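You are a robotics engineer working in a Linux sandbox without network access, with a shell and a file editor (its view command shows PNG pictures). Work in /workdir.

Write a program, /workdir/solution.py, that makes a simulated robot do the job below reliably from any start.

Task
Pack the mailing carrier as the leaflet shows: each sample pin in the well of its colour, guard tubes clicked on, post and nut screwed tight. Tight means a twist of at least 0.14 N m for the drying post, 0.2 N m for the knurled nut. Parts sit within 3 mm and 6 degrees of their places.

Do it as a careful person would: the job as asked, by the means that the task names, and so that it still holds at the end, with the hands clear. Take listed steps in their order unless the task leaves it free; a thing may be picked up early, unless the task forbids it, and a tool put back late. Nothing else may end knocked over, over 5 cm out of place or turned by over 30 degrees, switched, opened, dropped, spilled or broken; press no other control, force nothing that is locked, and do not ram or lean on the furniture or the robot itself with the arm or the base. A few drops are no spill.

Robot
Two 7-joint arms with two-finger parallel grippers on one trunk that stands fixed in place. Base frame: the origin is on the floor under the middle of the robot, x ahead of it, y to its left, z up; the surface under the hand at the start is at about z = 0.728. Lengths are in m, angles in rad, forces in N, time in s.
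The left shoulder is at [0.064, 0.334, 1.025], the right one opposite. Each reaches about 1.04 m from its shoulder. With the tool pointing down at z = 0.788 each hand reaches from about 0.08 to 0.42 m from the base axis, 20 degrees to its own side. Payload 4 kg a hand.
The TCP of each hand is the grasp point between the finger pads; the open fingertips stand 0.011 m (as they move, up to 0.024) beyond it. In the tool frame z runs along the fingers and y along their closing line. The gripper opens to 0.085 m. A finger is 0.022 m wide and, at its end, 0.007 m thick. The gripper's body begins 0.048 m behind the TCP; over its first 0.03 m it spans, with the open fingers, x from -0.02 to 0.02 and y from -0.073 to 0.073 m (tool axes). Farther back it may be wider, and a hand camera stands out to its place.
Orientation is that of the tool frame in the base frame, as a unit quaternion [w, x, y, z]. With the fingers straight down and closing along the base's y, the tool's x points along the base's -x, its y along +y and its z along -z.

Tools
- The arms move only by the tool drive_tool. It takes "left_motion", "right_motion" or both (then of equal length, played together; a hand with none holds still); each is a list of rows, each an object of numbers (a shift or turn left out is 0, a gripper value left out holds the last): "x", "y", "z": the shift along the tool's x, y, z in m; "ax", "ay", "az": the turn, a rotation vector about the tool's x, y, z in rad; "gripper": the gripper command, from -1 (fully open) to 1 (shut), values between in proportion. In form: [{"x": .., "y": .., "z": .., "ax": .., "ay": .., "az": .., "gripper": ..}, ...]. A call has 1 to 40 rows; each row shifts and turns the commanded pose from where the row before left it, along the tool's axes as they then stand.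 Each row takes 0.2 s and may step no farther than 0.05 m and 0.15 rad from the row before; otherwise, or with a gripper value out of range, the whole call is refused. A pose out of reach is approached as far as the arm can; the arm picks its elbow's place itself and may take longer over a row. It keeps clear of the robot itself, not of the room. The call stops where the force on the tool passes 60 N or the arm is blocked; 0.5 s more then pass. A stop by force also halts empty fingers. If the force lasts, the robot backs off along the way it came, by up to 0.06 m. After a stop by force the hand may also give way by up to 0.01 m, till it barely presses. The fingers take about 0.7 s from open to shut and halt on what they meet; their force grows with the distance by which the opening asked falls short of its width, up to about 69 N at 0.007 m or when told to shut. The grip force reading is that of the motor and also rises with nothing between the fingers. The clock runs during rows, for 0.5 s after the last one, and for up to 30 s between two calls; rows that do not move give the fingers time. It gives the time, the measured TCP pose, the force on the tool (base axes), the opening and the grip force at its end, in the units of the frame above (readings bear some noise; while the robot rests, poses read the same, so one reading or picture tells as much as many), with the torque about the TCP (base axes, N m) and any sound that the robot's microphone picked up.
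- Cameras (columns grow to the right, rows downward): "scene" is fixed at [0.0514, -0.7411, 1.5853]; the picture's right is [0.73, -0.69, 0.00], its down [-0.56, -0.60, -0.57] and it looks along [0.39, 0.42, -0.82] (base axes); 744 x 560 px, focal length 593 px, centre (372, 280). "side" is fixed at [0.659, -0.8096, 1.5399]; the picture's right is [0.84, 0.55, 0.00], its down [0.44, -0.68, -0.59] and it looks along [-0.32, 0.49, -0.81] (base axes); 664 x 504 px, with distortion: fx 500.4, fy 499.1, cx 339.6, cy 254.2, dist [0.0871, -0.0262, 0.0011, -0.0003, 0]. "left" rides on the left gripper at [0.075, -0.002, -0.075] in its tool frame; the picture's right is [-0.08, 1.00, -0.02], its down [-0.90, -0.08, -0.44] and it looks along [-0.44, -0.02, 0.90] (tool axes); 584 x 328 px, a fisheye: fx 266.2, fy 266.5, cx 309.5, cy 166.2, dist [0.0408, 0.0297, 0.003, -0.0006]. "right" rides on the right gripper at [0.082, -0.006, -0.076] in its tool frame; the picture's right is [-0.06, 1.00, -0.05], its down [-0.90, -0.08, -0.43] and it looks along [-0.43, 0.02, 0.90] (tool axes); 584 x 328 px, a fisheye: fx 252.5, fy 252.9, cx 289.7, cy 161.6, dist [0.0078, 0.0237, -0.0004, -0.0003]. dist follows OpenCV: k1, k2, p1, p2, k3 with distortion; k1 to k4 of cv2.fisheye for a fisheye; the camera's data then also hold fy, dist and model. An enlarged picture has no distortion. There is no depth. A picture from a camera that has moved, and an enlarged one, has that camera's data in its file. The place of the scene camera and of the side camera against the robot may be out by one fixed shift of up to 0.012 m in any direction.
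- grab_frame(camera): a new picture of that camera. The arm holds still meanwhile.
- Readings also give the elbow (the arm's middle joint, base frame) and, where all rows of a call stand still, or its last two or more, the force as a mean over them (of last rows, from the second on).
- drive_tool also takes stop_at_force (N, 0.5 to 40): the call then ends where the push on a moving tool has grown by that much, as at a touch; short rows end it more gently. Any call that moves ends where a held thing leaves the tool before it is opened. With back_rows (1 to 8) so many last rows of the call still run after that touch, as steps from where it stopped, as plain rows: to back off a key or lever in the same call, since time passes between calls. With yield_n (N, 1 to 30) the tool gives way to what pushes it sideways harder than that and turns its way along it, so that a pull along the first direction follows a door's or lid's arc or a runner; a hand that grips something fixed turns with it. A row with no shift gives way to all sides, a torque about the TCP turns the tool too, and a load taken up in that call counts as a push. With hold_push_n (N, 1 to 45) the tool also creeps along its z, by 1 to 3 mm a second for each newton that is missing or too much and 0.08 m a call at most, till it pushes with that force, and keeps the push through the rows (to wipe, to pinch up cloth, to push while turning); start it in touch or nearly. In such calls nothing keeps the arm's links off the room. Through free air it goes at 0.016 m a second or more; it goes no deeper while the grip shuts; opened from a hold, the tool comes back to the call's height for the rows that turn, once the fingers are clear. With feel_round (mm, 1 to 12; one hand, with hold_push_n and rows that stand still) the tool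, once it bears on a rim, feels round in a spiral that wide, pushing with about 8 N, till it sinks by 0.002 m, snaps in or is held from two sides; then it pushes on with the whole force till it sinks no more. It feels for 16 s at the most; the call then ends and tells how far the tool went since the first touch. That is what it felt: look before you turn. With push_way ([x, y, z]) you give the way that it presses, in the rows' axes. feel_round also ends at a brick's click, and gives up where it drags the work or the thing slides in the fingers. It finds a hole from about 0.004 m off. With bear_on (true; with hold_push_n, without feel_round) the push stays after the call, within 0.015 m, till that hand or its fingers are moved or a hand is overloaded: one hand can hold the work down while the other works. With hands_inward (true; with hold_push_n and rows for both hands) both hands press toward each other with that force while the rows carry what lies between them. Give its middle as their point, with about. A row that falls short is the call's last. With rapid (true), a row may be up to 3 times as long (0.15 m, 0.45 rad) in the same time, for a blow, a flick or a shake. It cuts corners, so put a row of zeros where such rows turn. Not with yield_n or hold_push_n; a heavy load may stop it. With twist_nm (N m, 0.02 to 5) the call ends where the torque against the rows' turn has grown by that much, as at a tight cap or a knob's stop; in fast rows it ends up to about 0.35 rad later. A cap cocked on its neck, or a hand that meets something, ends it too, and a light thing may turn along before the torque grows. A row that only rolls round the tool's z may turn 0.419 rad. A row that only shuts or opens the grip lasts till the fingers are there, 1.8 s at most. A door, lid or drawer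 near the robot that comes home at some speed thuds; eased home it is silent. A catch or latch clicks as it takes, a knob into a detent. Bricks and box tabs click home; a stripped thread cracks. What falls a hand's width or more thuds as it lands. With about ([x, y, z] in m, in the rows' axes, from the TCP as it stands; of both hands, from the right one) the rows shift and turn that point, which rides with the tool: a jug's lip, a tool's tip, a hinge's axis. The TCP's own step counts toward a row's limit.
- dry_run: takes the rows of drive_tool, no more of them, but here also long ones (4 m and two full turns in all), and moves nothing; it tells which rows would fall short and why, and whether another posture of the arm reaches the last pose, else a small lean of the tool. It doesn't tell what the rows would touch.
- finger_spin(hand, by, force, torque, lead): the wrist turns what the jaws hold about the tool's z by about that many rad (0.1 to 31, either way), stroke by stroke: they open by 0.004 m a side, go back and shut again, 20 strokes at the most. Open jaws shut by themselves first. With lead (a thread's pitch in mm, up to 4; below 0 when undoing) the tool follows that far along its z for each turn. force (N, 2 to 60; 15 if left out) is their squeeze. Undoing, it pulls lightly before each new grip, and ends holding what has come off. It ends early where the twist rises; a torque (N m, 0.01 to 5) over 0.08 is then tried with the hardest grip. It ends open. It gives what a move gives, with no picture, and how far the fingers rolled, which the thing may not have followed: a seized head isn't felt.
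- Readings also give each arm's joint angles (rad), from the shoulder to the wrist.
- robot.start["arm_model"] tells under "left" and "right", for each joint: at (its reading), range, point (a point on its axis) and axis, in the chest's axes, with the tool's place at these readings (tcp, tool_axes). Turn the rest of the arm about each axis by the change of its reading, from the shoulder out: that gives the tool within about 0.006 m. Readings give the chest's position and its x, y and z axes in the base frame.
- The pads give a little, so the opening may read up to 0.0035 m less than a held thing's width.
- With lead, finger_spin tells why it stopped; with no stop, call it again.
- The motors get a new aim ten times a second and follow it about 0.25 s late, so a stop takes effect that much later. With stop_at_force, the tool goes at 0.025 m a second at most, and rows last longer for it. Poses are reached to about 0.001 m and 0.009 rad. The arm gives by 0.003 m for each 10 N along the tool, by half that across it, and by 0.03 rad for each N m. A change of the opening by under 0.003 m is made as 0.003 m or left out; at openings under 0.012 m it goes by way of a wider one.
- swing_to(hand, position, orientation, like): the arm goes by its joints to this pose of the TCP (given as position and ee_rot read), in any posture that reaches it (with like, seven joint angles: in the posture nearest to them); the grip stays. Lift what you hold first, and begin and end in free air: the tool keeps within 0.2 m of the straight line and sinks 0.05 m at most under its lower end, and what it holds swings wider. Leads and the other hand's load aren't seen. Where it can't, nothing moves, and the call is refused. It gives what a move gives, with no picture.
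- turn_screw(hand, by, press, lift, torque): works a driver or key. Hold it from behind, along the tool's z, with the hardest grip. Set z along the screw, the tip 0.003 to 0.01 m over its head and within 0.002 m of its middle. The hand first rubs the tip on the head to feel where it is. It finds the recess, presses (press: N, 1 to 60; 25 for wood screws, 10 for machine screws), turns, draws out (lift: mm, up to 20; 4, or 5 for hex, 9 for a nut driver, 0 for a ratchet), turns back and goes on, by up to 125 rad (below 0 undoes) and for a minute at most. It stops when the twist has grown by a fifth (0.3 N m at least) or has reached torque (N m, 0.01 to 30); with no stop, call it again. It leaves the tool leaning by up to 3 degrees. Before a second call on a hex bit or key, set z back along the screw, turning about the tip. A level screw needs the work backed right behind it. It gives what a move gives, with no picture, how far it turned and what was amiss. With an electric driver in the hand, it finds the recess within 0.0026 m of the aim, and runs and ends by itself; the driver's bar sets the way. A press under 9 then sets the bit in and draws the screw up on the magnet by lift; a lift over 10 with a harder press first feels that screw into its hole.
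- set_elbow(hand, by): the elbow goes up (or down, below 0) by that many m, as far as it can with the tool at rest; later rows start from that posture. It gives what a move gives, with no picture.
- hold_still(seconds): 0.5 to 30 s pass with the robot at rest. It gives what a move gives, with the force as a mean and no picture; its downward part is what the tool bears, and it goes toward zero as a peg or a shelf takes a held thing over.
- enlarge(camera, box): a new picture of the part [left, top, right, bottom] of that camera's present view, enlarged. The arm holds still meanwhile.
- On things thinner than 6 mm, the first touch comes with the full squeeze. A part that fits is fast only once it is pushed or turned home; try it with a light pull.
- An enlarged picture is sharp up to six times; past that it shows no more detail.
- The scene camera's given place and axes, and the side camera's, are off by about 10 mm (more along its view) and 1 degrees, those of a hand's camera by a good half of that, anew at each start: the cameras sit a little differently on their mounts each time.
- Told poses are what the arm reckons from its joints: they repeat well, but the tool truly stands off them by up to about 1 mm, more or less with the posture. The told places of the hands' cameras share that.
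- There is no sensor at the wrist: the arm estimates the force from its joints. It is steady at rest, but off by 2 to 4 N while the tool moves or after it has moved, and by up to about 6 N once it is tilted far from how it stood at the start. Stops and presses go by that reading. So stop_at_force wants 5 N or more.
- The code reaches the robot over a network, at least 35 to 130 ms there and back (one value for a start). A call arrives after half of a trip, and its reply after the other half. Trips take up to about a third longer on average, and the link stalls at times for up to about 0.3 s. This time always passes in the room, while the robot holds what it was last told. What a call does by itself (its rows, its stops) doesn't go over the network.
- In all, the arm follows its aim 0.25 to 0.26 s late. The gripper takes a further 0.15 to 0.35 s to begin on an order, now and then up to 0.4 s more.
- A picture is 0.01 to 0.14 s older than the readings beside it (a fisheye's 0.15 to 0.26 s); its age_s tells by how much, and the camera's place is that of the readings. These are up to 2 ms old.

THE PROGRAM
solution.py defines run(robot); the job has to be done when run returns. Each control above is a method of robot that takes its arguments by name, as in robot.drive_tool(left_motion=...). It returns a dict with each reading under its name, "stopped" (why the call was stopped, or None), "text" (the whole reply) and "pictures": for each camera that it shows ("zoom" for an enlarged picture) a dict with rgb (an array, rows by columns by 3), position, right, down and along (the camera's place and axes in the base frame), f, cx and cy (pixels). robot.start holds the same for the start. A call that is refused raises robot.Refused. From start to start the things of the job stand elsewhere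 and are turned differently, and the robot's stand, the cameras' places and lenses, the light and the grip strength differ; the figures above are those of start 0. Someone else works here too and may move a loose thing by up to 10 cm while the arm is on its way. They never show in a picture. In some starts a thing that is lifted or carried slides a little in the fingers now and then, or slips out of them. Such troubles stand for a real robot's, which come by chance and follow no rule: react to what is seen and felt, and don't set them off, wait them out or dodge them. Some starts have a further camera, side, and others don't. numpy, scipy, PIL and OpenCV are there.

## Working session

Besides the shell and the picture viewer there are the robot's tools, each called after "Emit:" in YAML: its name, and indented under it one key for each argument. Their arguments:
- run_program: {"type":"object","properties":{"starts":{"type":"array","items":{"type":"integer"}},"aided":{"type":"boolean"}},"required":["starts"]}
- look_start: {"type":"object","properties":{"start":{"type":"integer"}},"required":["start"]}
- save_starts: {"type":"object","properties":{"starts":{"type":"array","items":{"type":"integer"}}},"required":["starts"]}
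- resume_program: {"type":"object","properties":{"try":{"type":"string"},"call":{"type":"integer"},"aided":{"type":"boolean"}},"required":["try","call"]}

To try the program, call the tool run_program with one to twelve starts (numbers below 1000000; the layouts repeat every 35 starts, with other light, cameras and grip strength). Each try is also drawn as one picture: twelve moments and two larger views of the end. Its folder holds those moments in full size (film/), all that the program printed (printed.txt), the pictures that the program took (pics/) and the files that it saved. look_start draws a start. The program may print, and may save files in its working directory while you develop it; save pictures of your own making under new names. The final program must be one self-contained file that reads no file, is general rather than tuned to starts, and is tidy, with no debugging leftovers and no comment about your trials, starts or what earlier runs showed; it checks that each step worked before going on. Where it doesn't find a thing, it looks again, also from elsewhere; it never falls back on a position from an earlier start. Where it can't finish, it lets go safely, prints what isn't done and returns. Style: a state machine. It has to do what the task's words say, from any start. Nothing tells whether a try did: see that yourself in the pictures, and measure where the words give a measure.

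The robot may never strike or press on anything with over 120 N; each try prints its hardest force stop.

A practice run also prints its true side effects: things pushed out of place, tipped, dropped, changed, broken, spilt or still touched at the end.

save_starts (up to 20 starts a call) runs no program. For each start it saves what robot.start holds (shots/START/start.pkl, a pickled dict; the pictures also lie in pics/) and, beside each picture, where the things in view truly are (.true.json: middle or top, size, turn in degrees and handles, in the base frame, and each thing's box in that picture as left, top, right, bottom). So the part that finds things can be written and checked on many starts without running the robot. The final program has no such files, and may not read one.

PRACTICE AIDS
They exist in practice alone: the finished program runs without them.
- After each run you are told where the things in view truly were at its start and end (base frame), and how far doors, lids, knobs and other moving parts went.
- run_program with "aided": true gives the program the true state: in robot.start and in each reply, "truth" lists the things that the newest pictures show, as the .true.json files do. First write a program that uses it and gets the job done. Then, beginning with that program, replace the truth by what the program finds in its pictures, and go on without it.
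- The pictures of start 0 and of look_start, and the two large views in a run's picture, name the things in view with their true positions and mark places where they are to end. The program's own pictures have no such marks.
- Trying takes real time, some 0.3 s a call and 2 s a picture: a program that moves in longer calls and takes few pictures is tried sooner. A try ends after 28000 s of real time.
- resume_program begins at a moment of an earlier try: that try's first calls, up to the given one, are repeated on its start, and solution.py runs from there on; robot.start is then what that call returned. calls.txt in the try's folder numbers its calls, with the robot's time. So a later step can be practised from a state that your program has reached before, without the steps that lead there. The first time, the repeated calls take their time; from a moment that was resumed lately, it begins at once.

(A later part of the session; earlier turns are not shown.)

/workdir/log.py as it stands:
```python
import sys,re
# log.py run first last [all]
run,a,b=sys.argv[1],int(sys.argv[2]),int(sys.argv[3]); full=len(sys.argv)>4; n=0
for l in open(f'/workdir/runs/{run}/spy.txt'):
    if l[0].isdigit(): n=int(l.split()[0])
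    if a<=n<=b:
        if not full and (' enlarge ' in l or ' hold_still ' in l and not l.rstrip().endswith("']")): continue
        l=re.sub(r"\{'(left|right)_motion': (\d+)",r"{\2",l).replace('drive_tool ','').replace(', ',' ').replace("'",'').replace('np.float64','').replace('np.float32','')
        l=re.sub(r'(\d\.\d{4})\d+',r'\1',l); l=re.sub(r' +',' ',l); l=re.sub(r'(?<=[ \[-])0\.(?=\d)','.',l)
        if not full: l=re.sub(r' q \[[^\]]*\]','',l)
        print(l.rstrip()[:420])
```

```bash
cd /workdir && cat src/90_machine.py | head -420
```

```text
# ---------------------------------------------------------------------------------------------
# The state machine
# ---------------------------------------------------------------------------------------------

class Packer:
    """Each state is a method that does its piece, checks it and returns the next state.

    find_base > calibrate > choose (> search, inspect) > approach > take > carry > align > insert
    (> click, screw) > check > choose ... > finish. A part that has to be turned over on its way goes
    from carry to set_down and is chosen again. Any Setback leads to recover.
    """

    PATIENCE = 14

    def __init__(self, robot):
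        self.cell = Cell(robot)
        self.steps = leaflet_steps(1.0)
        self.survey = self.planner = self.plan = self.way_back = self.agenda = self.uncovered = None
        self.inspected, self.undone = [], []
        self.attempts = self.not_found = 0

    def run(self):
        state = self.find_base
        while state:
            try:
                state = state() if self.attempts < self.PATIENCE else self.give_up()
            except Setback as setback:
                print(f"{state.__name__}: {setback}")
                self.attempts += 1
                state = self.recover
        print("not done: " + ", ".join(step.kind for step in self.undone) if self.undone
              else "the carrier is packed")

    @property
    def arm(self):
        return self.plan.grip.arm

    # Getting to know the table

    def find_base(self):
        cell = self.cell
        between = flat(np.mean([arm.chain.shoulder for arm in cell.arms], axis=0)) + [0.52, 0, cell.table]
        for offset in ((0, 0, 0), (0, -0.24, 0), (0, 0.24, 0), (-0.2, 0.12, 0), (-0.2, -0.12, 0), (0.12, 0, 0)):
            arm = cell.look_down(between + offset, 0.45)
            picture = arm and arm.look(between + offset, 0.23)
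            pose = picture and spot_carrier(picture, SHAPES["base"], between + offset, 0.18,
                                            np.arange(-0.05, 0.06, 0.01))
            if pose:
                cell.carrier = Part("base", SHAPES["base"], pose)
                cell.clutter = cell.unknown_ground()
                return self.calibrate
        raise Setback("the carrier base was not found")

    def calibrate(self):
        cell = self.cell
        shape, guess, middle = cell.carrier.shape, cell.carrier.pose, cell.carrier.middle
        sightings, hues = {arm: [] for arm in cell.arms}, {arm: [] for arm in cell.arms}
        for arm in sorted(cell.arms, key=lambda arm: length(arm.tool.p - middle)):
            poses = cell.viewpoints(arm, middle, (-25, -5, 15, 35), (0.23, 0.3, 0.4), (-0.3, 0.3))
            for pose in telling_views(arm, middle, poses, 7):
                cell.travel(arm, pose)
                picture = arm.look(middle, 0.085)
                found = picture and spot_carrier(picture, shape, guess.p, 0.04, np.arange(-0.03, 0.035, 0.01))
                if found:
                    sixths = np.round(azimuth_of((found.R.T @ guess.R)[:, 0]) / (60 * DEG))
                    found = found.rolled(sixths * 60 * DEG)
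                    sightings[arm].append((camera_pose(picture.data), picture.camera.inverse() @ found))
                    hues[arm].append(well_hues(picture, shape, found))
            if len(sightings[arm]) < 4:
                raise Setback("the base could not be measured from enough sides")
        corrections, pose, scale = solve_mounts(list(sightings.values()), guess)
        for arm, correction in zip(cell.arms, corrections):
            arm.correction = correction
        shapes = {kind: shape.scaled(scale) for kind, shape in SHAPES.items()}
        cell.carrier, cell.table = Part("base", shapes["base"], pose), pose.p[2]
        self.steps, self.uncovered = leaflet_steps(scale), shapes["base"]
        self.planner = Planner(cell, scale)
        self.survey = Survey(cell, shapes, {arm: middle_hue(seen) for arm, seen in hues.items()}, self.steps)
        return self.find_leaflet

    def find_leaflet(self):
        behind = self.cell.carrier.pose.p + [0.1, 0, 0]
        arm = self.cell.look_down(behind, 0.55)
        if arm:
            self.survey.map_from(arm, behind, 0.33)
        return self.choose

    def find_carrier(self):
        """Finds the carrier again when it has been moved; the colours of its wells tell its turn."""
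        carrier = self.cell.carrier
        arm = self.cell.look_down(carrier.pose.p, 0.36 + 0.02 * self.attempts, self.arm)
        picture = arm and arm.look(carrier.middle, 0.17)
        pose = picture and spot_carrier(picture, self.uncovered, carrier.pose.p, 0.13, [0.0], sixths=6)
        if not pose:
            raise Setback("the carrier was not found again")
        level = Pose(flat(pose.p) + UP * self.cell.table, turn(UP * azimuth_of(pose.R[:, 0])))
        carrier.support, carrier.pose = 1.0, min(map(level.rolled, around(6)), key=lambda pose: np.nansum(
            hue_gap(well_hues(picture, self.survey.shapes["base"], pose), self.survey.hues[arm])))
        return self.recover

    def search(self):
        if self.agenda is None:
            self.agenda = self.survey.agenda()
        if self.agenda:
            self.survey.visit(self.agenda.pop(0))
        else:
            self.not_found = self.survey.missing()
            self.attempts += 3
        return self.choose

    def inspect(self):
        """Looks again at the ground where the hand is about to go."""
        places = [self.plan.part.middle] if self.plan.step else [self.plan.goal.p, self.plan.part.middle]
        for place in places:
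            if not near_any(place, self.inspected, 0.03):
                self.survey.inspect(place, self.arm)
                self.inspected.append(place)
                return self.choose
        return self.approach

    # Fetching a part

    def due(self, part):
        """The step that the part can serve now; of several, the one farthest from the robot."""
        steps = [step for step in self.steps if step.kind == self.steps[0].kind and step.sort == part.sort]
        return max(steps, key=lambda step: self.seat(step)[0], default=None)

    def seat(self, step):
        return self.cell.carrier.pose.outward(step.seat)

    def choose(self):
        if not self.steps:
            return self.finish
        if self.survey.missing() > self.not_found:
            return self.search
        cell, plans = self.cell, []
        self.agenda, self.not_found = None, self.survey.missing()
        parts = [part for part in cell.parts if part.support and self.due(part)]
        for part in sorted(parts, key=lambda part: (not part.pose.upright, not near_any(part.middle, self.inspected, 0.03),
                                                    length(part.middle - cell.carrier.middle))):
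            plans.append(self.planner.plan(part, self.due(part), cell.arms))
            if plans[-1] and plans[-1].cost < (0.5 if part.pose.upright else 1.6) * DETOUR:
                break
        if not any(plans):
            self.survey.fallen.add(self.steps[0].kind)
            self.not_found = 0
            for part in parts:
                self.survey.inspect(part.middle, None)
            raise Setback(f"there is no {self.steps[0].kind} that can be taken")
        self.plan = cheapest(plans)
        return self.inspect

    def approach(self):
        arm, kind, grip = self.arm, self.plan.part.kind, self.plan.grip
        self.cell.travel(arm, grip.tool.shifted(UP * HOVER), grip.opening)
        part = self.survey.confirm(arm, self.plan.part)
        if not part or not self.due(part):
            raise Setback(f"the {kind} is not where it was")
        plan = self.planner.plan(part, self.due(part), [arm])
        if not plan:
            raise Setback(f"the {kind} cannot be taken as planned")
        self.plan = plan
        return self.take

    def take(self):
        arm, part, grip = self.arm, self.plan.part, self.plan.grip
        self.cell.travel(arm, grip.tool.shifted(UP * HOVER), grip.opening)
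        arm.move(grip.tool.shifted(UP * 0.03), step=0.015)
        picture = arm.look(part.middle, part.shape.reach + 0.008)
        fit = fit_resting(picture, part.shape, part.pose, screens=[self.cell.carrier])
        shift = fit.pose.outward(part.shape.middle) - part.middle
        if fit.support < 0.5 or length(shift) > 4 * MM:
            raise Setback(f"the {part.kind} has shifted")
        part.pose, goal = fit.pose, grip.tool.shifted(shift)
        arm.move(goal.shifted(UP * 0.025), goal, step=0.005, stop_at_force=7)
        if length(arm.tool.p - goal.p) > 3 * MM:
            raise Setback("the fingers met something")
        arm.sounds, self.way_back = "", Plan(part, grip, goal, part.footing)
        self.close_fingers()
        self.planner.note_place(part.footing)
        return self.fasten if self.on_seat() else self.carry

    def close_fingers(self):
        arm, part = self.arm, self.plan.part
        arm.load, arm.in_hand = part, arm.tool.inverse() @ part.pose
        arm.grip(self.plan.grip.width - HANDLING[part.kind].squeeze * MM)
        if not self.holding():
            raise Setback(f"the {part.kind} is not between the fingers")

    def holding(self):
        short = (self.plan.grip.width - self.arm.opening) / MM
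        return -1.5 < short < HANDLING[self.plan.part.kind].squeeze - 0.7

    def measure_load(self):
        """Sees how the part sits in the fingers; it may have slid or swung between them."""
        arm, part = self.arm, self.arm.load
        part.pose = arm.tool @ arm.in_hand
        picture = arm.look(part.middle, part.shape.reach + 0.008)
        if not picture or not self.holding():
            raise Setback(f"the {part.kind} has left the fingers")
        expected, tool = picture.tool @ arm.in_hand, picture.tool
        guesses = (expected.turned(turn(tool.R[:, 1] * swing * DEG), tool.p).shifted(-UP * slide * MM)
                   for swing in (0, 8, -8, 16, -16) for slide in (0, 3, -3, 6, 9))
        fit = best_fit(picture, part.shape, guesses, [4 * MM, 1 * MM, 4 * MM, 0.01, 0.2, 0.01], 0.7, axes=tool.R)
        if fit.support < 0.45:
            raise Setback(f"the {part.kind} does not show in the fingers")
        arm.in_hand, part.pose = tool.inverse() @ fit.pose, fit.pose

    def measure_carrier(self):
        """Measures the base and what stands on it. They show through the cover, too."""
        arm, carrier, shape = self.arm, self.cell.carrier, self.uncovered
        picture = arm.look(carrier.pose.outward(shape.middle), shape.reach)
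        screens = [arm.load] if arm.load and arm.load.kind != "cover" else []
        guesses = (carrier.pose.rolled(-angle * DEG) for angle in sorted(range(-28, 29, 4), key=abs))
        fit = best_fit(picture, shape, guesses, [5 * MM, 5 * MM, 2 * MM, 1e-5, 1e-5, 0.1],
                       carrier.support - 0.06, screens=screens)
        if fit.support < 0.4:
            carrier.support = 0.0
            raise Setback("the carrier is not where it was")
        carrier.pose, carrier.support = fit.pose, fit.support

    def carry(self):
        arm, part = self.arm, self.plan.part
        if not arm.rise(0.04, step=0.012) and arm.reply["stopped"]:
            raise Setback(arm.reply["stopped"])
        self.measure_load()
        held = replace(self.plan.grip, tool=arm.tool)
        self.plan = self.planner.plan(part, self.due(part), [arm], held) or self.way_back
        step = self.plan.step
        self.cell.travel(arm, self.plan.goal.shifted(UP * (self.planner.clear_height(step) if step else 0.03)))
        return self.align if step else self.set_down

    def tool_for(self, foot):
        """The tool pose at which the held part stands upright on foot."""
        held = self.arm.tool @ self.arm.in_hand
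        return self.arm.tool.turned(turn_onto(held.axis, UP), held.p).shifted(foot - held.p)

    def let_go(self, then=()):
        arm = self.arm
        arm.ease_off()
        if arm.load:
            arm.load.pose, arm.load = arm.tool @ arm.in_hand, None
        arm.drive([arm.grip_row(self.plan.grip.opening), *then])

    def set_down(self):
        arm, part, footing = self.arm, self.plan.part, self.plan.footing
        self.measure_load()
        goal = self.tool_for(footing) if part.pose.upright else arm.tool.shifted(UP * (footing - part.footing))
        arm.move(goal.shifted(UP * 0.012), step=0.008)
        arm.move(goal.shifted(-UP * 0.5 * MM), step=0.002, stop_at_force=6)
        self.let_go()
        arm.rise(0.05, step=0.012)
        self.attempts += 1
        return self.choose

    # Fitting a part

    def align(self):
        arm, entry = self.arm, HANDLING[self.plan.part.kind].entry * self.planner.mm
        for height in (entry + 0.008, entry + 0.002):
            self.measure_load()
            self.measure_carrier()
            goal = self.tool_for(self.seat(self.plan.step))
            arm.move(goal.shifted(UP * max((arm.aim.p - goal.p)[2], height)), goal.shifted(UP * height), step=0.008)
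        return self.insert

    def height(self):
        """How far the part is over its seat."""
        return (self.plan.part.pose.p - self.seat(self.plan.step))[2]

    def on_seat(self):
        """Whether the part is as far onto its seat as it goes without being pressed or turned."""
        part, step = self.plan.part, self.plan.step
        return (step and near_any(part.pose.p, [self.seat(step)], 3 * MM)
                and self.height() < HANDLING[part.kind].entered * self.planner.mm)

    def insert(self):
        arm, part = self.arm, self.plan.part
        for force in (8, 11, 15):
            goal = self.tool_for(self.seat(self.plan.step))
            arm.move(goal.shifted(UP * self.height()), goal.shifted(-UP * 1.5 * MM),
                     step=0.004 if part.kind == "cover" else 0.002, stop_at_force=force)
            self.measure_load()
            self.measure_carrier()
            DEBUG('inserted', part.kind, (part.pose.p - self.seat(self.plan.step)) / MM)
            if self.on_seat():
                return self.fasten
        raise Setback(f"the {part.kind} does not go onto its seat")

    def fasten(self):
        return {"tube": self.click, "post": self.screw, "nut": self.screw}.get(self.plan.part.kind, self.check)

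    def press_home(self):
        """Presses harder and harder, until the snap is heard or the fingers slide. Tells if it was heard."""
        arm, level = self.arm, self.arm.tool.p[2]
        for push in (14, 22, 30, 38, 45):
            if "snap" in arm.sounds or arm.tool.p[2] < level - 5 * MM:
                break
            if push == 22:
                arm.grip(0.0)
            arm.press(push)
        return "snap" in arm.sounds

    def click(self):
        return self.check if self.press_home() else self.press_cap

    def press_cap(self):
        """Presses on the tube's cap with the tips of the shut fingers."""
        arm = self.arm
        cap = self.seat(self.plan.step) + UP * self.plan.part.shape.height
        self.let_go()
        arm.rise(0.04, step=0.012)
        arm.grip(0.0)
        lowest = arm.tool.outward(np.array([-11 * MM * np.clip(6 * arm.tool.R[2, 0], -1, 1), 0, fingertip(0.0)]))
        goal = arm.tool.shifted(cap - lowest)
        arm.move(goal.shifted(UP * 0.008), goal.shifted(-UP * 2 * MM), step=0.002, stop_at_force=7)
        self.press_home()
        arm.ease_off()
        arm.rise(0.01)
        return self.check

    def free_roll(self, way):
        """How far the hand can roll about its axis that way round, 1 being the way that tightens."""
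        arm, obstacles = self.arm, self.cell.obstacles(self.plan.part)
        boxes, limit = arm.boxes(self.plan.grip.opening)[4:], max(1.8 + way * arm.joints[6], 0.0)
        return next((angle for angle in np.arange(0, limit, 0.1) if self.cell.gaps(
            arm.aim.rolled(way * (angle + 0.1)), boxes, obstacles)[0].min() < 3 * MM), limit)

    def measure_fitted(self, heights):
        """Measures the part where it is on the carrier, starting from those heights over its seat."""
        part = self.plan.part
        self.measure_carrier()
        guesses = [Pose(self.seat(self.plan.step) + UP * height, np.eye(3)) for height in heights]
        picture = self.arm.look(guesses[0].outward(part.shape.middle), part.shape.reach + 0.008)
        fit = best_fit(picture, part.shape, guesses, [0.5 * MM, 0.5 * MM, 4 * MM, 0.03, 0.03, 0.01], 0.75,
                       screens=[self.cell.carrier])
        if fit.support < 0.45:
            raise Setback(f"the {part.kind} does not show on its seat")
        part.pose = fit.pose
        DEBUG('fitted', part.kind, (fit.pose.p - self.seat(self.plan.step)) / MM, angle_between(fit.pose.axis, UP) / DEG, fit.support, 'carrier', self.cell.carrier.pose.p / MM, azimuth_of(self.cell.carrier.pose.R[:, 0]) / DEG, self.cell.carrier.support)

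    def wind_back(self):
        self.let_go(then=self.arm.roll_rows(-self.free_roll(-1), 0.3))

    def take_again(self):
        """Lets go of the part on its thread, winds the wrist back and takes it anew, right on its axis."""
        arm, height, rule = self.arm, self.height(), HANDLING[self.plan.part.kind]
        self.wind_back()
        self.measure_fitted(height + np.array([0, -2, 2]) * MM)
        over = self.height() + rule.lowest_pad * self.planner.mm + fingertip(self.plan.grip.width)
        arm.move(Pose(self.seat(self.plan.step) + UP * over, tool_turn(azimuth_of(arm.tool.R[:, 0]), 0.0)), step=0.004)
        self.close_fingers()

    def screw(self):
        """Runs the part down its thread, stroke by stroke, until it is about to bear."""
        arm, carrier, in_vain, lowest = self.arm, self.cell.carrier, 0.0, self.height()
        while self.height() > 0.7 * MM:
            before = carrier.pose.R[:, 0]
            angle = min(self.free_roll(1), (self.height() - 0.4 * MM) / THREAD_PITCH * 2 * np.pi)
            arm.drive([{"z": 1.2 * MM}, *arm.roll_rows(angle, 0.3)])
            self.take_again()
            if angle_between(before, carrier.pose.R[:, 0]) > 5 * DEG and self.height() < 2 * MM:
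                break
            in_vain += max(angle, 0.5)
            if self.height() < lowest - 0.4 * MM:
                in_vain, lowest = 0.0, self.height()
            if in_vain > 4 * np.pi:
                raise Setback(f"the {self.plan.part.kind} does not run down its thread")
        return self.tighten

    def idle_twist(self):
        """What the twist reads, on average, while the open hand rolls the way that tightens."""
        arm, readings = self.arm, []
        self.wind_back()
        for angle in [self.free_roll(1) / 16] * 12:
            arm.drive(arm.roll_rows(angle, 0.06) + [{}] * 2)
            readings.append(arm.moment[2])
        DEBUG('idle', np.array(readings), np.mean(readings))
        self.take_again()
        return np.mean(readings)

    def tighten(self):
        """Twists on in small steps, with the carrier pressed to the table so that it does not turn along."""
        arm, carrier, least = self.arm, self.cell.carrier, LEAST_TWIST[self.plan.part.kind]
        idle, push, twists = self.idle_twist(), 14, []
        for _ in range(45):
            slid = (self.seat(self.plan.step) - (arm.tool @ arm.in_hand).p)[2]
            if self.free_roll(1) < 0.25 or slid > 3.5 * MM:
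                self.take_again()
            if not arm.pressing:
                arm.grip(0.0)
            before = carrier.pose.R[:, 0]
            arm.press(push, arm.roll_rows(0.25, 0.06))
            twists.insert(0, arm.moment[2] - idle)
            self.measure_carrier()
            DEBUG('twist', twists[0], 'dragged', angle_between(before, carrier.pose.R[:, 0]) / DEG, 'slid', slid / MM, 'push', push)
            counts = np.arange(len(twists)) + 1
            if (np.cumsum(twists) / counts - TWIST_DOUBT / np.sqrt(counts)).max() > 1.2 * least:
                return self.check
            if angle_between(before, carrier.pose.R[:, 0]) > 3 * DEG:
                push = min(push + 9, 41)
        if np.mean(twists[:20]) < least:
            raise Setback(f"the {self.plan.part.kind} does not get tight")
        return self.check

    def check(self):
        step, part, carrier = self.plan.step, self.plan.part, self.cell.carrier
        self.let_go()
        self.arm.rise(0.05, step=0.012)
        self.measure_fitted([0, 3 * MM])
        if length(part.pose.p - self.seat(step)) > 2.2 * MM or angle_between(part.pose.axis, UP) > 4 * DEG:
            raise Setback(f"the {part.kind} is not home on its seat")
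        carrier.shape = carrier.shape.joined(part.shape, step.seat)
        if part.kind in ("pin", "tube", "post"):
            self.uncovered = carrier.shape
        self.cell.parts.remove(part)
        self.steps.remove(step)
        self.attempts, self.inspected = 0, []
        return self.choose
```

```bash
cd /workdir && sed -n 420,470p src/90_machine.py; cat src/50_arm.py
```

```text
    # Setbacks and the end

    def recover(self):
        """Finds out whether the part is still held, and gets the hand into free air."""
        self.inspected = []
        if self.plan is None:
            return self.choose if self.survey or not self.steps else self.find_base
        arm, part = self.arm, self.plan.part
        arm.ease_off()
        if arm.load and self.on_seat():
            self.let_go()
        elif arm.load and not self.holding():
            self.let_go()
            part.pose, part.support = part.shape.resting(part.pose.R, flat(part.middle) + UP * self.cell.table), 0.0
            self.survey.fallen.add(part.kind)
        if arm.tool.p[2] < self.cell.table + 0.19:
            arm.rise(0.04, step=0.012)
        if not self.cell.carrier.support:
            return self.find_carrier
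        return self.carry if arm.load else self.choose

    def give_up(self):
        """Drops the steps that are left, so that a held part is put away; failing that, lowers it where it is."""
        self.attempts = self.PATIENCE - 4
        if self.steps:
            self.undone, self.steps[:] = list(self.steps), []
            return self.recover
        if self.plan and self.arm.load:
            self.arm.move(self.arm.aim.shifted(-UP * 0.3), step=0.005, stop_at_force=7)
            self.let_go()
            self.arm.rise(0.1, step=0.012)
        return None

    def finish(self):
        for arm in self.cell.arms:
            self.cell.park(arm)


def run(robot):
    Packer(robot).run()
# ---------------------------------------------------------------------------------------------
# The arms
# ---------------------------------------------------------------------------------------------

class Chain:
    """An arm reduced to shoulder, elbow and wrist: close enough to plan postures with."""

    LOW = np.array([-1.9, -0.6, -3.0, 0.36, -1.4, -1.9, -2.45])
    HIGH = np.array([1.5, 2.05, 3.0, 2.35, 1.4, 1.9, 2.45])

    def __init__(self, model, chest):
        link, points, axes = Pose(np.array(chest), np.eye(3)), [], []
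        for angle, point, axis in zip(model["at"], np.array(model["point"]), np.array(model["axis"])):
            points.append(link.outward(point))
            axes.append(link.R @ unit(axis))
            link = link.turned(turn(-angle * axes[-1]), points[-1])
        stretched = link @ Pose(np.array(model["tcp"]), np.array(model["tool_axes"]).T)
        self.axes = np.round(axes)
        self.signs = self.axes.sum(axis=1)
        self.shoulder = flat(points[0]) + UP * points[1][2]
        self.links = np.diff([points[1][2], points[3][2], points[5][2], stretched.p[2]])
        self.stretched = Rotation.from_matrix(stretched.R).as_matrix()
        self.failed_postures = []

    def forward(self, joints):
        p, R = self.shoulder, np.eye(3)
        for index, (angle, axis) in enumerate(zip(joints, self.axes)):
            R = R @ turn(angle * axis)
            if index % 2:
                p = p + R[:, 2] * self.links[index // 2]
        return Pose(p, R @ self.stretched)

    def posture(self, tool):
        """Elbow-up joint angles for the pose, with room left to the joints' ends, or None."""
        upper, fore, hand = self.links
        wrist = tool.p - hand * tool.axis - self.shoulder
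        span = length(wrist)
        bend = (span ** 2 - upper ** 2 - fore ** 2) / (2 * upper * fore)
        if abs(bend) > 1:
            return None
        swing, elbow = azimuth_of(wrist), np.arccos(bend)
        lean = np.arccos(wrist[2] / span) - np.arctan2(fore * np.sin(elbow), upper + fore * bend)
        rest = (turn(UP * swing) @ turn([0, lean + elbow, 0])).T @ tool.R @ self.stretched.T
        side = np.copysign(1, rest[0, 2])
        joints = self.signs * [swing, lean, 0, elbow, azimuth_of(side * rest[:, 2]),
                               side * np.arccos(np.clip(rest[2, 2], -1, 1)),
                               np.arctan2(side * rest[2, 1], -side * rest[2, 0])]
        locked = abs(joints[5]) < 0.35 and abs(joints[4]) > 0.9
        return None if locked or (joints < self.LOW).any() or (joints > self.HIGH).any() else joints

    def strain(self, *tools):
        """How awkward the poses are for the arm; infinite when one is out of reach."""
        worst = 0.0
        for tool in tools:
            joints = self.posture(tool)
            if joints is None or any(np.abs(joints - failed).max() < 0.3 for failed in self.failed_postures):
                return np.inf
            share = (2 * joints - self.LOW - self.HIGH) / (self.HIGH - self.LOW)
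            worst = max(worst, float((share ** 6).sum()))
        return worst


class Arm:
    """One arm with its gripper and camera."""

    def __init__(self, robot, side):
        self.robot, self.side = robot, side
        self.chain = Chain(robot.start["arm_model"][side], robot.start["chest position"])
        self.lens = robot.start["pictures"][side]
        self.aim = self.load = self.in_hand = None
        self.pressing, self.sounds = False, ""
        self.note(robot.start)
        self.mounts = [self.tool.inverse() @ camera_pose(self.lens)]
        self.told_mount = self.mounts[0]
        self.correction = Pose(np.zeros(3), np.eye(3))

    @property
    def mount(self):
        """Where the camera truly sits in the tool frame."""
        return self.told_mount @ self.correction

    def boxes(self, opening=None):
        return hand_boxes(self.opening if opening is None else opening, self.mount.p)

    def note(self, reply):
        """Takes in a reply's readings. The commanded pose is not told, so it is tracked from them."""
        position, quaternion, joints, force, moment, self.opening, self.squeeze = (
            np.array(reply[f"{self.side}_{name}"]) for name in
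            ("position", "ee_rot", "joint angles", "force", "moment", "opening", "finger_force"))
        self.reply, self.joints, self.force, self.moment = reply, joints, force, moment
        self.tool = Pose(position, Rotation.from_quat(np.roll(quaternion, -1)).as_matrix())
        on_track = (self.aim is not None and length(self.aim.p - position) < 1.8 * MM
                    and length(turn_vector(self.aim.R.T @ self.tool.R)) < 0.014)
        self.aim = self.aim.toward(self.tool, 0.35) if on_track else self.tool
        self.sounds += "".join(line for line in reply["text"].splitlines() if "heard" in line)
        self.settled = False
        return reply

    def settle(self):
        if not self.settled:
            self.note(self.command("hold_still", seconds=0.5))
            self.settled = True

    def command(self, name, **arguments):
        try:
            return getattr(self.robot, name)(**arguments)
        except self.robot.Refused as refusal:
            raise Setback(f"{name} was refused: {refusal}") from refusal

    def drive(self, rows, **options):
        """Plays the rows. Returns whether they all ran."""
        for first in range(0, len(rows), 40):
            chunk = rows[first:first + 40]
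            reply = self.command("drive_tool", **{f"{self.side}_motion": chunk}, **options)
            for row in chunk:
                self.aim = self.aim @ Pose(np.array([row.get(k, 0.0) for k in ("x", "y", "z")]),
                                           turn([row.get(k, 0.0) for k in ("ax", "ay", "az")]))
            self.note(reply)
            if reply["stopped"] or "out of reach" in reply["text"]:
                return False
        return True

    def rows_through(self, poses, step, turn_step=0.14):
        """Evenly paced rows along the line from the commanded pose through the poses."""
        poses = [self.aim, *poses]
        marks = np.cumsum([0] + [max(length(b.p - a.p) / step, length(turn_vector(a.R.T @ b.R)) / turn_step,
                                     1e-6) for a, b in itertools.pairwise(poses)])
        places = np.interp(np.linspace(0, marks[-1], int(np.ceil(marks[-1])) + 1), marks, range(len(poses)))
        stops = [poses[i].toward(poses[i + 1], place - i)
                 for place, i in zip(places, np.minimum(places.astype(int), len(poses) - 2))]
        steps = (a.inverse() @ b for a, b in itertools.pairwise(stops))
        return [dict(zip(("x", "y", "z", "ax", "ay", "az"), map(float, [*s.p, *turn_vector(s.R)])))
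                for s in steps]

    def move(self, *poses, step=0.03, **options):
        return self.drive(self.rows_through(poses, step), **options)

    def rise(self, height, step=0.03):
        return self.move(self.aim.shifted(UP * height), step=step)

    @staticmethod
    def roll_rows(angle, step):
        count = int(np.ceil(abs(angle) / step))
        return [{"az": float(angle / count)} for _ in range(count)]

    def press(self, push, rows=()):
        """Presses straight down with that force, plays the rows and reads the load at rest."""
        self.pressing = True
        self.drive([{}] * 4 + list(rows) + [{}] * 2, hold_push_n=push, push_way=(-self.tool.R[2]).tolist())

    def ease_off(self):
        """Takes the push off; else the hand would lunge once the fingers open."""
        if self.pressing:
            self.press(4)
            self.pressing = False

    def swing(self, pose, joints):
        quaternion = np.roll(Rotation.from_matrix(pose.R).as_quat(), 1)
        reply = self.command("swing_to", hand=self.side, position=pose.p.tolist(),
                             orientation=quaternion.tolist(), like=joints.tolist())
        self.aim = pose
        return not self.note(reply)["stopped"]

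    @staticmethod
    def grip_row(opening):
        return {"gripper": float(np.clip(1 - 2 * opening / WIDE_OPEN, -1, 1))}

    def grip(self, opening):
        self.drive([self.grip_row(opening)])

    def look(self, point, radius):
        """An enlarged picture of the ball around point, or None if the camera does not see it."""
        self.settle()
        ray = (self.tool @ self.mount).inward(point)
        aside = np.tan(np.arcsin(min(radius / length(ray), 0.8))) * heading(around(12))
        rim = lens_pixels(self.lens, (aside + UP) @ turn_onto(UP, unit(ray)).T)
        size = np.array(self.lens["rgb"].shape[1::-1])
        low, high = np.clip(rim.min(axis=0), 0, size), np.clip(rim.max(axis=0), 0, size)
        if angle_between(ray, UP) > 58 * DEG or (high - low).min() < 0.4 * np.ptp(rim, axis=0).min():
            return None
        half = np.maximum((high - low) / 2, size[0] / 12)
        middle = np.clip((low + high) / 2, half, size - half)
        box = [int(round(edge)) for edge in (*(middle - half), *(middle + half))]
        data = self.command("enlarge", camera=self.side, box=box)["pictures"]["zoom"]
        self.mounts.append(self.tool.inverse() @ camera_pose(data))
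        self.told_mount = self.told_mount.toward(self.mounts[-1], 1 / len(self.mounts))
        return self.posed(data, self.opening)

    def posed(self, data, opening):
        told = camera_pose(data)
        return Picture(data, told @ self.correction, told @ self.told_mount.inverse(),
                       self.boxes(opening)[:9])

    def viewpoint(self, point, azimuth, tilt, distance, aside=0.0):
        """The tool pose that shows point clear of the fingers, aside rad off the picture's middle."""
        R = tool_turn(azimuth + azimuth_of(point - self.chain.shoulder), tilt)
        return Pose(point - R @ self.mount.outward(turn([0.18, aside, 0]) @ UP * distance), R)


def tool_turn(azimuth, tilt):
    """Fingers down with the camera toward azimuth; a positive tilt raises the camera's side."""
    x = heading(azimuth)
    return np.column_stack([x, np.cross(x, UP), -UP]) @ turn([0, tilt, 0])
```

```bash
cd /workdir && cat src/60_cell.py src/10_head.py
```

```text
# ---------------------------------------------------------------------------------------------
# The work cell: what stands where, and how the arms get about in it
# ---------------------------------------------------------------------------------------------

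@dataclass(eq=False)
class Part:
    """A part. well is, for a pin, the number of the well of its colour.

    support tells how well it showed when last looked for; with none, it is merely kept clear of.
    """
    kind: str
    shape: Shape
    pose: Pose
    well: int | None = None
    support: float = 1.0

    @property
    def sort(self):
        return self.kind, self.well

    @property
    def middle(self):
        return self.pose.outward(self.shape.middle)

    @property
    def footing(self):
        return self.shape.footing(self.pose)

    @property
    def skin(self):
        return self.pose.outward(self.shape.skin)

    def hides(self, points, eye):
        return self.shape.hides(self.pose.inward(points), self.pose.inward(eye))

    def envelops(self, points, margin):
        return self.shape.envelops(self.pose.inward(points), margin)

    def overlaps(self, other):
        return any(a.envelops(np.vstack([b.skin, b.middle]), -2 * MM).any() for a, b in ((self, other), (other, self)))


class Cell:
    """The robot's two arms and its knowledge of the table."""

    def __init__(self, robot):
        self.arms = [Arm(robot, "right"), Arm(robot, "left")]
        self.table = ROUGH_TABLE_HEIGHT
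        self.carrier = None
        self.parts = []
        self.clutter = self.unknown_ground()

    def unknown_ground(self):
        """Stand-in obstacles until the table is mapped: low things anywhere, the leaflet behind."""
        points = np.array([(x, y, self.table + 0.125) for x in np.arange(0.2, 1.2, 0.015)
                           for y in np.arange(-0.7, 0.7, 0.015)])
        if self.carrier is None:
            return points + UP * 0.08
        away = flat(points - self.carrier.pose.p)
        rise = np.clip((length(away) - 0.09) / np.tan(20 * DEG), 0.125, LEAFLET_HEIGHT) - 0.125
        points[:, 2] += rise * (np.abs(azimuth_of(away)) < 95 * DEG)
        return points[length(away) > 0.09]

    def obstacles(self, without=None):
        return np.vstack([self.clutter] + [part.skin for part in (self.carrier, *self.parts)
                                           if part and part is not without])

    def gaps(self, tool, boxes, obstacles):
        """For each box of a hand at that pose, the distance to the obstacles and to the table."""
        upward = tool.R[2]
        lowest = tool.p[2] + np.minimum(boxes[:, 0] * upward, boxes[:, 1] * upward).sum(axis=1)
        points = tool.inward(obstacles[obstacles[:, 2] > lowest.min() - 0.03])
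        near = ((points > boxes[:, 0].min(axis=0) - 0.03) & (points < boxes[:, 1].max(axis=0) + 0.03))
        return np.minimum(box_gaps(points[near.all(axis=1)], boxes), 0.03), lowest - self.table

    def route(self, arm, goal, joints, boxes, obstacles):
        """The lowest clear way to goal. A long one follows the joints, so that the wrist never winds up."""
        count = 2 + int(max(np.abs(joints - arm.joints).max() / 0.1, length(goal.p - arm.aim.p) / 0.012))
        shares = np.linspace(0, 1, count)
        if length(goal.p - arm.aim.p) < 0.1 and length(turn_vector(arm.aim.R.T @ goal.R)) < 0.3:
            poses = [arm.aim.toward(goal, share) for share in shares]
        else:
            model = [arm.chain.forward(arm.joints + share * (joints - arm.joints)) for share in shares]
            first, last = model[0].inverse() @ arm.aim, model[-1].inverse() @ goal
            poses = [pose @ first.toward(last, share) for pose, share in zip(model, shares)]
        heights = np.linspace(arm.aim.p[2], goal.p[2], count)
        for i, pose in enumerate(poses):
            from_end = min(length(flat(pose.p - end.p)) + 0.1 * length(turn_vector(end.R.T @ pose.R))
                           for end in (arm.aim, goal))
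            margin = min(0.02, 0.4 * from_end)
            while margin > 0.5 * MM and np.min(self.gaps(
                    Pose(flat(pose.p) + UP * heights[i], pose.R), boxes, obstacles)) < margin:
                heights[i] += 0.01
        heights = np.minimum(np.maximum.accumulate(heights), np.maximum.accumulate(heights[::-1])[::-1])
        heights = np.max([heights, np.r_[heights[1:], 0], np.r_[0, heights[:-1]]], axis=0)
        return [Pose(flat(pose.p) + UP * z, pose.R) for pose, z in zip(poses, heights)] + [goal]

    def travel(self, arm, goal, opening=None):
        """Takes the hand to goal through free air, with the other arm out of the way."""
        for other in self.arms:
            if other is not arm:
                self.park(other)
        self.go(arm, goal, opening)

    def go(self, arm, goal, opening=None):
        joints = arm.chain.posture(goal)
        if joints is None:
            raise Setback("a pose is out of the arm's reach")
        boxes = arm.boxes(max(arm.opening, opening or 0.0))
        if arm.load:
            skin = arm.in_hand.outward(arm.load.shape.skin)
            boxes = np.vstack([boxes, [[skin.min(axis=0), skin.max(axis=0)]]])
        route = self.route(arm, goal, joints, boxes, self.obstacles(arm.load))
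        rows = arm.rows_through(route, 0.03 if arm.load else 0.04)
        if opening is not None:
            rows[0].update(arm.grip_row(opening))
        if arm.drive(rows):
            if abs(arm.joints[2]) > 0.5:
                arm.note(arm.command("set_elbow", hand=arm.side, by=0.3))
            return
        if arm.reply["stopped"]:
            raise Setback(arm.reply["stopped"])
        arm.chain.failed_postures.append(joints)
        safe = self.table + 0.26
        above = next(pose for pose in (goal.shifted(UP * max(safe - goal.p[2], 0.0) * share)
                                       for share in (1, 0.7, 0.4, 0)) if arm.chain.posture(pose) is not None)
        arm.rise(max(safe - arm.aim.p[2], 0.0))
        if arm.reply["stopped"] or not (arm.swing(above, arm.chain.posture(above)) and arm.move(goal)):
            raise Setback("the arm did not get to its goal")
        arm.chain.failed_postures.pop()

    def park(self, arm):
        """Draws an arm back in front of its own shoulder, out of the other's way."""
        outward = np.sign(arm.chain.shoulder[1]) * 25 * DEG
        rest = Pose(flat(arm.chain.shoulder) + 0.28 * heading(outward) + UP * (ROUGH_TABLE_HEIGHT + 0.33),
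                    tool_turn(outward, 0.0))
        if length(arm.tool.p - rest.p) > 0.02:
            self.go(arm, rest)

    def viewpoints(self, arm, point, tilts, distances, asides=(0.0,)):
        """Reachable, clear tool poses from which the arm's camera looks at point."""
        obstacles, boxes = self.obstacles(), arm.boxes()
        for view in itertools.product(wrapped(around(12)), np.multiply(tilts, DEG), distances, asides):
            pose = arm.viewpoint(point, *view)
            if arm.chain.strain(pose) < 1.5 and np.min(self.gaps(pose, boxes, obstacles)) > 0.015:
                yield pose

    def look_down(self, point, distance, favourite=None):
        """Brings whichever camera does it best over point. Returns that arm, or None if none can."""
        def cost(choice):
            arm, pose = choice
            return (4 * angle_between(pose.outward(arm.mount.p) - point, UP) + arm.chain.strain(pose)
                    + 0.1 * np.abs(arm.chain.posture(pose) - arm.joints).max()
                    + 0.6 * length(pose.p - arm.tool.p) - 2 * (arm is favourite))

        choices = [(arm, pose) for arm in self.arms if not (arm.load and arm.load.kind == "cover")
                   for pose in self.viewpoints(arm, point, (-15, 0, 15, 30, 45), [distance])]
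        if not choices:
            return None
        arm, pose = min(choices, key=cost)
        self.travel(arm, pose, None if arm.load else WIDE_OPEN)
        return arm


"""Packs the mailing carrier: pins, guard tubes, drying post, cover, washer and nut.

Every part is a solid of revolution, so one edge fitter measures them all: on the table, in the
fingers and on the carrier. The hand cameras are calibrated on the carrier's base, which also gives
the size of the kit and the height of the table. Everything else in the way is mapped by stereo.
The state machine that does the job is the class Packer at the end of this file.
"""
import itertools
from dataclasses import dataclass, replace
from functools import cached_property

import cv2
import numpy as np
from scipy.optimize import least_squares
from scipy.spatial import cKDTree
from scipy.spatial.transform import Rotation

MM = 1e-3
DEG = np.pi / 180
UP = np.array([0.0, 0.0, 1.0])
ROUGH_TABLE_HEIGHT = 0.73
LEAFLET_HEIGHT = 0.27
WIDE_OPEN = 0.085
HOVER = 0.07


class Setback(Exception):
    """A step did not work; the state machine decides what to do about it."""


# ---------------------------------------------------------------------------------------------
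# Geometry
# ---------------------------------------------------------------------------------------------

def length(v):
    return np.linalg.norm(v, axis=-1)


def unit(v):
    return v / np.maximum(length(v), 1e-12)[..., None]


def flat(v):
    return v * [1.0, 1.0, 0.0]


def near_any(point, places, distance):
    return any(length(flat(point - place)) < distance for place in places)


def heading(azimuth):
    return np.stack([np.cos(azimuth), np.sin(azimuth), np.zeros_like(azimuth)], axis=-1)


def azimuth_of(v):
    return np.arctan2(v[..., 1], v[..., 0])


def around(count):
    return np.arange(count) * 2 * np.pi / count


def wrapped(angle):
    return (angle + np.pi) % (2 * np.pi) - np.pi


def angle_between(a, b):
    return np.arctan2(length(np.cross(a, b)), a @ b)


def on_level(eye, points, level):
    """Where the lines from eye through the points cross the level plane of that height."""
    return eye + (points - eye) * (level - eye[..., 2:]) / (points - eye)[..., 2:]


def turn(rotation_vector):
    return cv2.Rodrigues(np.asarray(rotation_vector, float))[0]


def turn_vector(matrix):
    return Rotation.from_matrix(matrix).as_rotvec()


def turn_onto(a, b):
    """The smallest rotation that takes the direction a to the direction b."""
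    axis = np.cross(a, b)
    if length(axis) < 1e-9:
        axis = np.cross(a, [0.6, 0.8, 0.1])
    return turn(unit(axis) * angle_between(a, b))


@dataclass(frozen=True, eq=False)
class Pose:
    p: np.ndarray
    R: np.ndarray

    @property
    def axis(self):
        return self.R[:, 2]

    @property
    def upright(self):
        return self.axis[2] > 0.7

    @property
    def lying(self):
        return abs(self.axis[2]) <= 0.7

    def outward(self, points):
        return points @ self.R.T + self.p

    def inward(self, points):
        return (points - self.p) @ self.R

    def __matmul__(self, other):
        return Pose(self.outward(other.p), self.R @ other.R)

    def inverse(self):
        return Pose(-self.p @ self.R, self.R.T)

    def shifted(self, by):
        return Pose(self.p + by, self.R)

    def turned(self, matrix, about):
        return Pose(about + matrix @ (self.p - about), matrix @ self.R)

    def rolled(self, angle):
        return Pose(self.p, self.R @ turn(UP * angle))

    def toward(self, other, share):
        return Pose(self.p + share * (other.p - self.p),
                    self.R @ turn(share * turn_vector(self.R.T @ other.R)))
```

```bash
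cd /workdir && python3 log.py 014_start3 862 884 all
```

```text
862 1307.8 measure_fitted/measure_carrier/look enlarge l {box: [241 0 498 247]} pic 347
 # fit measure_carrier pic 347 sup .73 shown .99 moved [ .4 .17 -.39] deg .0
863 1307.8 check/measure_fitted/look enlarge l {box: [261 120 359 218]} pic 348
 # fit measure_fitted pic 348 sup .9 shown 1.0 moved [ .39 .25 -.04] deg .12
 # fitted tube [ .42 .27 -.04] .12 .9 carrier [595.64 74.49 722.51] 7.67 .73
 # plan tube None [748. 70. 737.] [1. .02 0. ] left tilt 15 w 48 cost 1.8 25.7 to [.413 -.014 .751] cpu 5.24
 # plan tube None [ 859. -109. 736.] [ .06 1. -0. ] right tilt -29 w 36 cost 4.9 29.3 to [.411 -.005 .756] cpu 4.95
864 1328.2 inspect/look_down/travel l {29} p [.3943 .0287 .9146] F [-.4 .8 .5] M [-.09 -.03 -.16] w .085 .1 q [-1.7 -1.0 -1.4 1.9 1.9 -1.5 -1.4]
865 1331.6 inspect/look_down/travel set_elbow l {by: .3} p [.3945 .0283 .9141] F [.1 1.0 .4] M [.02 -.06 -.1] w .085 .0 q [-2.3 -.4 -2.8 1.9 2.7 -.7 -2.0] [left hand out of reach approached as far as the arm can: row 1]
866 1332.6 scan/scan/look hold_still r {seconds: .5} p [.3147 -.448 1.0606] F [-.7 .3 .3] M [-.3 -.04 .09] w .0359 .1 q [-.8 -.1 -.4 1.9 -.0 1.3 .0]
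867 1332.6 scan/scan/look enlarge l {box: [164 0 432 250]} pic 349
 # plan tube None [748. 70. 737.] [1. .02 0. ] left tilt 15 w 48 cost 2.0 25.8 to [.413 -.014 .751] cpu 5.07
 # plan tube None [ 859. -109. 736.] [ .06 1. -0. ] right tilt -29 w 36 cost 4.9 29.3 to [.411 -.005 .756] cpu 4.87
868 1353.2 inspect/look_down/travel l {27} p [.7017 .0816 .9171] F [-.2 2.4 -.6] M [-.43 -.07 -.12] w .085 .0 q [-2.4 -1.0 -2.2 1.0 2.3 -1.2 -2.7]
869 1355.4 inspect/look_down/travel set_elbow l {by: .3} p [.7019 .0813 .9172] F [-.1 2.1 .9] M [-.27 .05 -.15] w .085 .1 q [-2.7 -.8 -2.9 1.0 2.9 -1.0 -3.0] [left hand out of reach approached as far as the arm can: row 1]
870 1356.5 scan/scan/look hold_still r {seconds: .5} p [.3147 -.448 1.0606] F [-.6 .7 .1] M [-.22 -.09 .06] w .0359 .0 q [-.8 -.1 -.4 1.9 -.0 1.3 .0]
871 1356.5 scan/scan/look enlarge l {box: [164 0 430 246]} pic 350
 # plan tube None [749. 70. 734.] [ 1. .01 -0. ] left tilt 15 w 48 cost 1.9 25.8 to [.413 -.014 .751] cpu 4.94
 # plan tube None [ 859. -109. 736.] [ .06 1. -0. ] right tilt -29 w 36 cost 4.9 29.3 to [.411 -.005 .756] cpu 4.57
 # STATE approach
872 1378.2 state/approach/travel l {40} p [.7072 .5921 1.0459] F [1.8 -2.5 1.0] M [.05 -.3 -.09] w .0491 .1 q [-2.8 -1.6 -1.6 2.0 -.3 -1.3 -1.4] [stops so far: 1 the hardest at 129 N stopped in row 35 (left hand): the force on the tool passed its limit at 129 N (the readings are from after the stop); the commanded pose is now the measured one]
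 # SETBACK stopped in row 35 (left hand): the force on the tool passed its limit at 129 N (the readings are from after the stop); the commanded pose is now the measured one
 # STATE recover
 # plan tube None [749. 70. 734.] [ 1. .01 -0. ] left tilt 15 w 48 cost 2.3 26.2 to [.413 -.014 .751] cpu 4.79
 # plan tube None [ 859. -109. 736.] [ .06 1. -0. ] right tilt -29 w 36 cost 4.9 29.3 to [.411 -.005 .756] cpu 5.02
873 1392.9 inspect/look_down/travel l {32} p [.5199 .3034 .9777] F [1.7 1.3 .7] M [.13 -.28 -.41] w .085 .1 q [-1.8 -1.8 -2.1 2.5 -.9 -1.1 -1.4] [left hand out of reach approached as far as the arm can: row 16 (row 16: joint 4 at its end (1 is at the shoulder); short by .004 m and .035 rad) stops so far: 1 the hardest at 129 N]
874 1393.7 travel/rise l {1} p [.5193 .3028 .9822] F [2.6 .7 .5] M [.12 -.49 -.37] w .085 .0 q [-1.7 -2.0 -1.9 2.5 -.7 -.9 -1.6] [stops so far: 1 the hardest at 129 N]
875 1403.5 look_down/travel/swing swing_to l {position: [.3940 .0294 .9831]} p [.3945 .0293 .9828] F [.5 .3 .5] M [-.01 .19 -.04] w .085 .0 q [.6 .3 -.1 1.8 -.2 .9 .8] [stops so far: 1 the hardest at 129 N]
876 1404.6 look_down/travel l {3} p [.3937 .0293 .916] F [.3 .0 1.8] M [.09 .02 .04] w .085 .0 q [.6 .4 -.0 1.9 -.2 .7 .8] [stops so far: 1 the hardest at 129 N]
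877 1405.7 scan/scan/look hold_still r {seconds: .5} p [.3147 -.448 1.0606] F [-1.3 .9 -.2] M [-.29 -.16 .04] w .0359 .0 q [-.8 -.1 -.4 1.9 -.0 1.3 .0] [stops so far: 1 the hardest at 129 N]
878 1405.7 scan/scan/look enlarge l {box: [164 0 430 247]} pic 351
 # plan tube None [749. 70. 734.] [ 1. .01 -0. ] left tilt 15 w 48 cost 2.0 25.9 to [.413 -.014 .751] cpu 5.53
 # plan tube None [ 859. -109. 736.] [ .06 1. -0. ] right tilt -29 w 36 cost 4.9 29.3 to [.411 -.005 .756] cpu 5.17
879 1420.1 inspect/look_down/travel l {8} p [.7024 .0807 .9152] F [.4 1.2 -.5] M [-.19 -.06 -.04] w .085 .1 q [.5 .8 .3 1.1 -.3 1.0 .2] [stops so far: 1 the hardest at 129 N]
880 1421.2 scan/scan/look hold_still r {seconds: .5} p [.3147 -.448 1.0606] F [-.8 1.3 -.2] M [-.38 .02 .09] w .0359 .1 q [-.8 -.1 -.4 1.9 -.0 1.3 .0] [stops so far: 1 the hardest at 129 N]
881 1421.2 scan/scan/look enlarge l {box: [164 0 430 247]} pic 352
 # plan tube None [748. 70. 736.] [ 1. .01 -0. ] left tilt 15 w 48 cost 1.9 25.8 to [.413 -.014 .751] cpu 5.07
 # plan tube None [ 859. -109. 736.] [ .06 1. -0. ] right tilt -29 w 36 cost 4.9 29.3 to [.411 -.005 .756] cpu 5.16
 # STATE approach
882 1435.5 state/approach/travel l {9} p [.7481 .0742 .8225] F [-.1 1.5 -.3] M [-.11 .02 -.05] w .0484 .1 q [.2 1.2 -.0 .5 -.2 1.4 1.3] [stops so far: 1 the hardest at 129 N]
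883 1436.5 approach/confirm/look hold_still r {seconds: .5} p [.3147 -.448 1.0606] F [-.7 1.1 -.3] M [-.32 .01 .06] w .0359 .0 q [-.8 -.1 -.4 1.9 -.0 1.3 .0] [stops so far: 1 the hardest at 129 N]
884 1436.5 approach/confirm/look enlarge l {box: [253 122 368 237]} pic 353
 # fit approach pic 353 sup .84 shown 1.0 moved [ .23 -.46 .41] deg .08
 # plan tube None [749. 70. 736.] [1. .01 0. ] left tilt 15 w 48 cost 1.9 25.8 to [.413 -.014 .751] cpu 5.05
```

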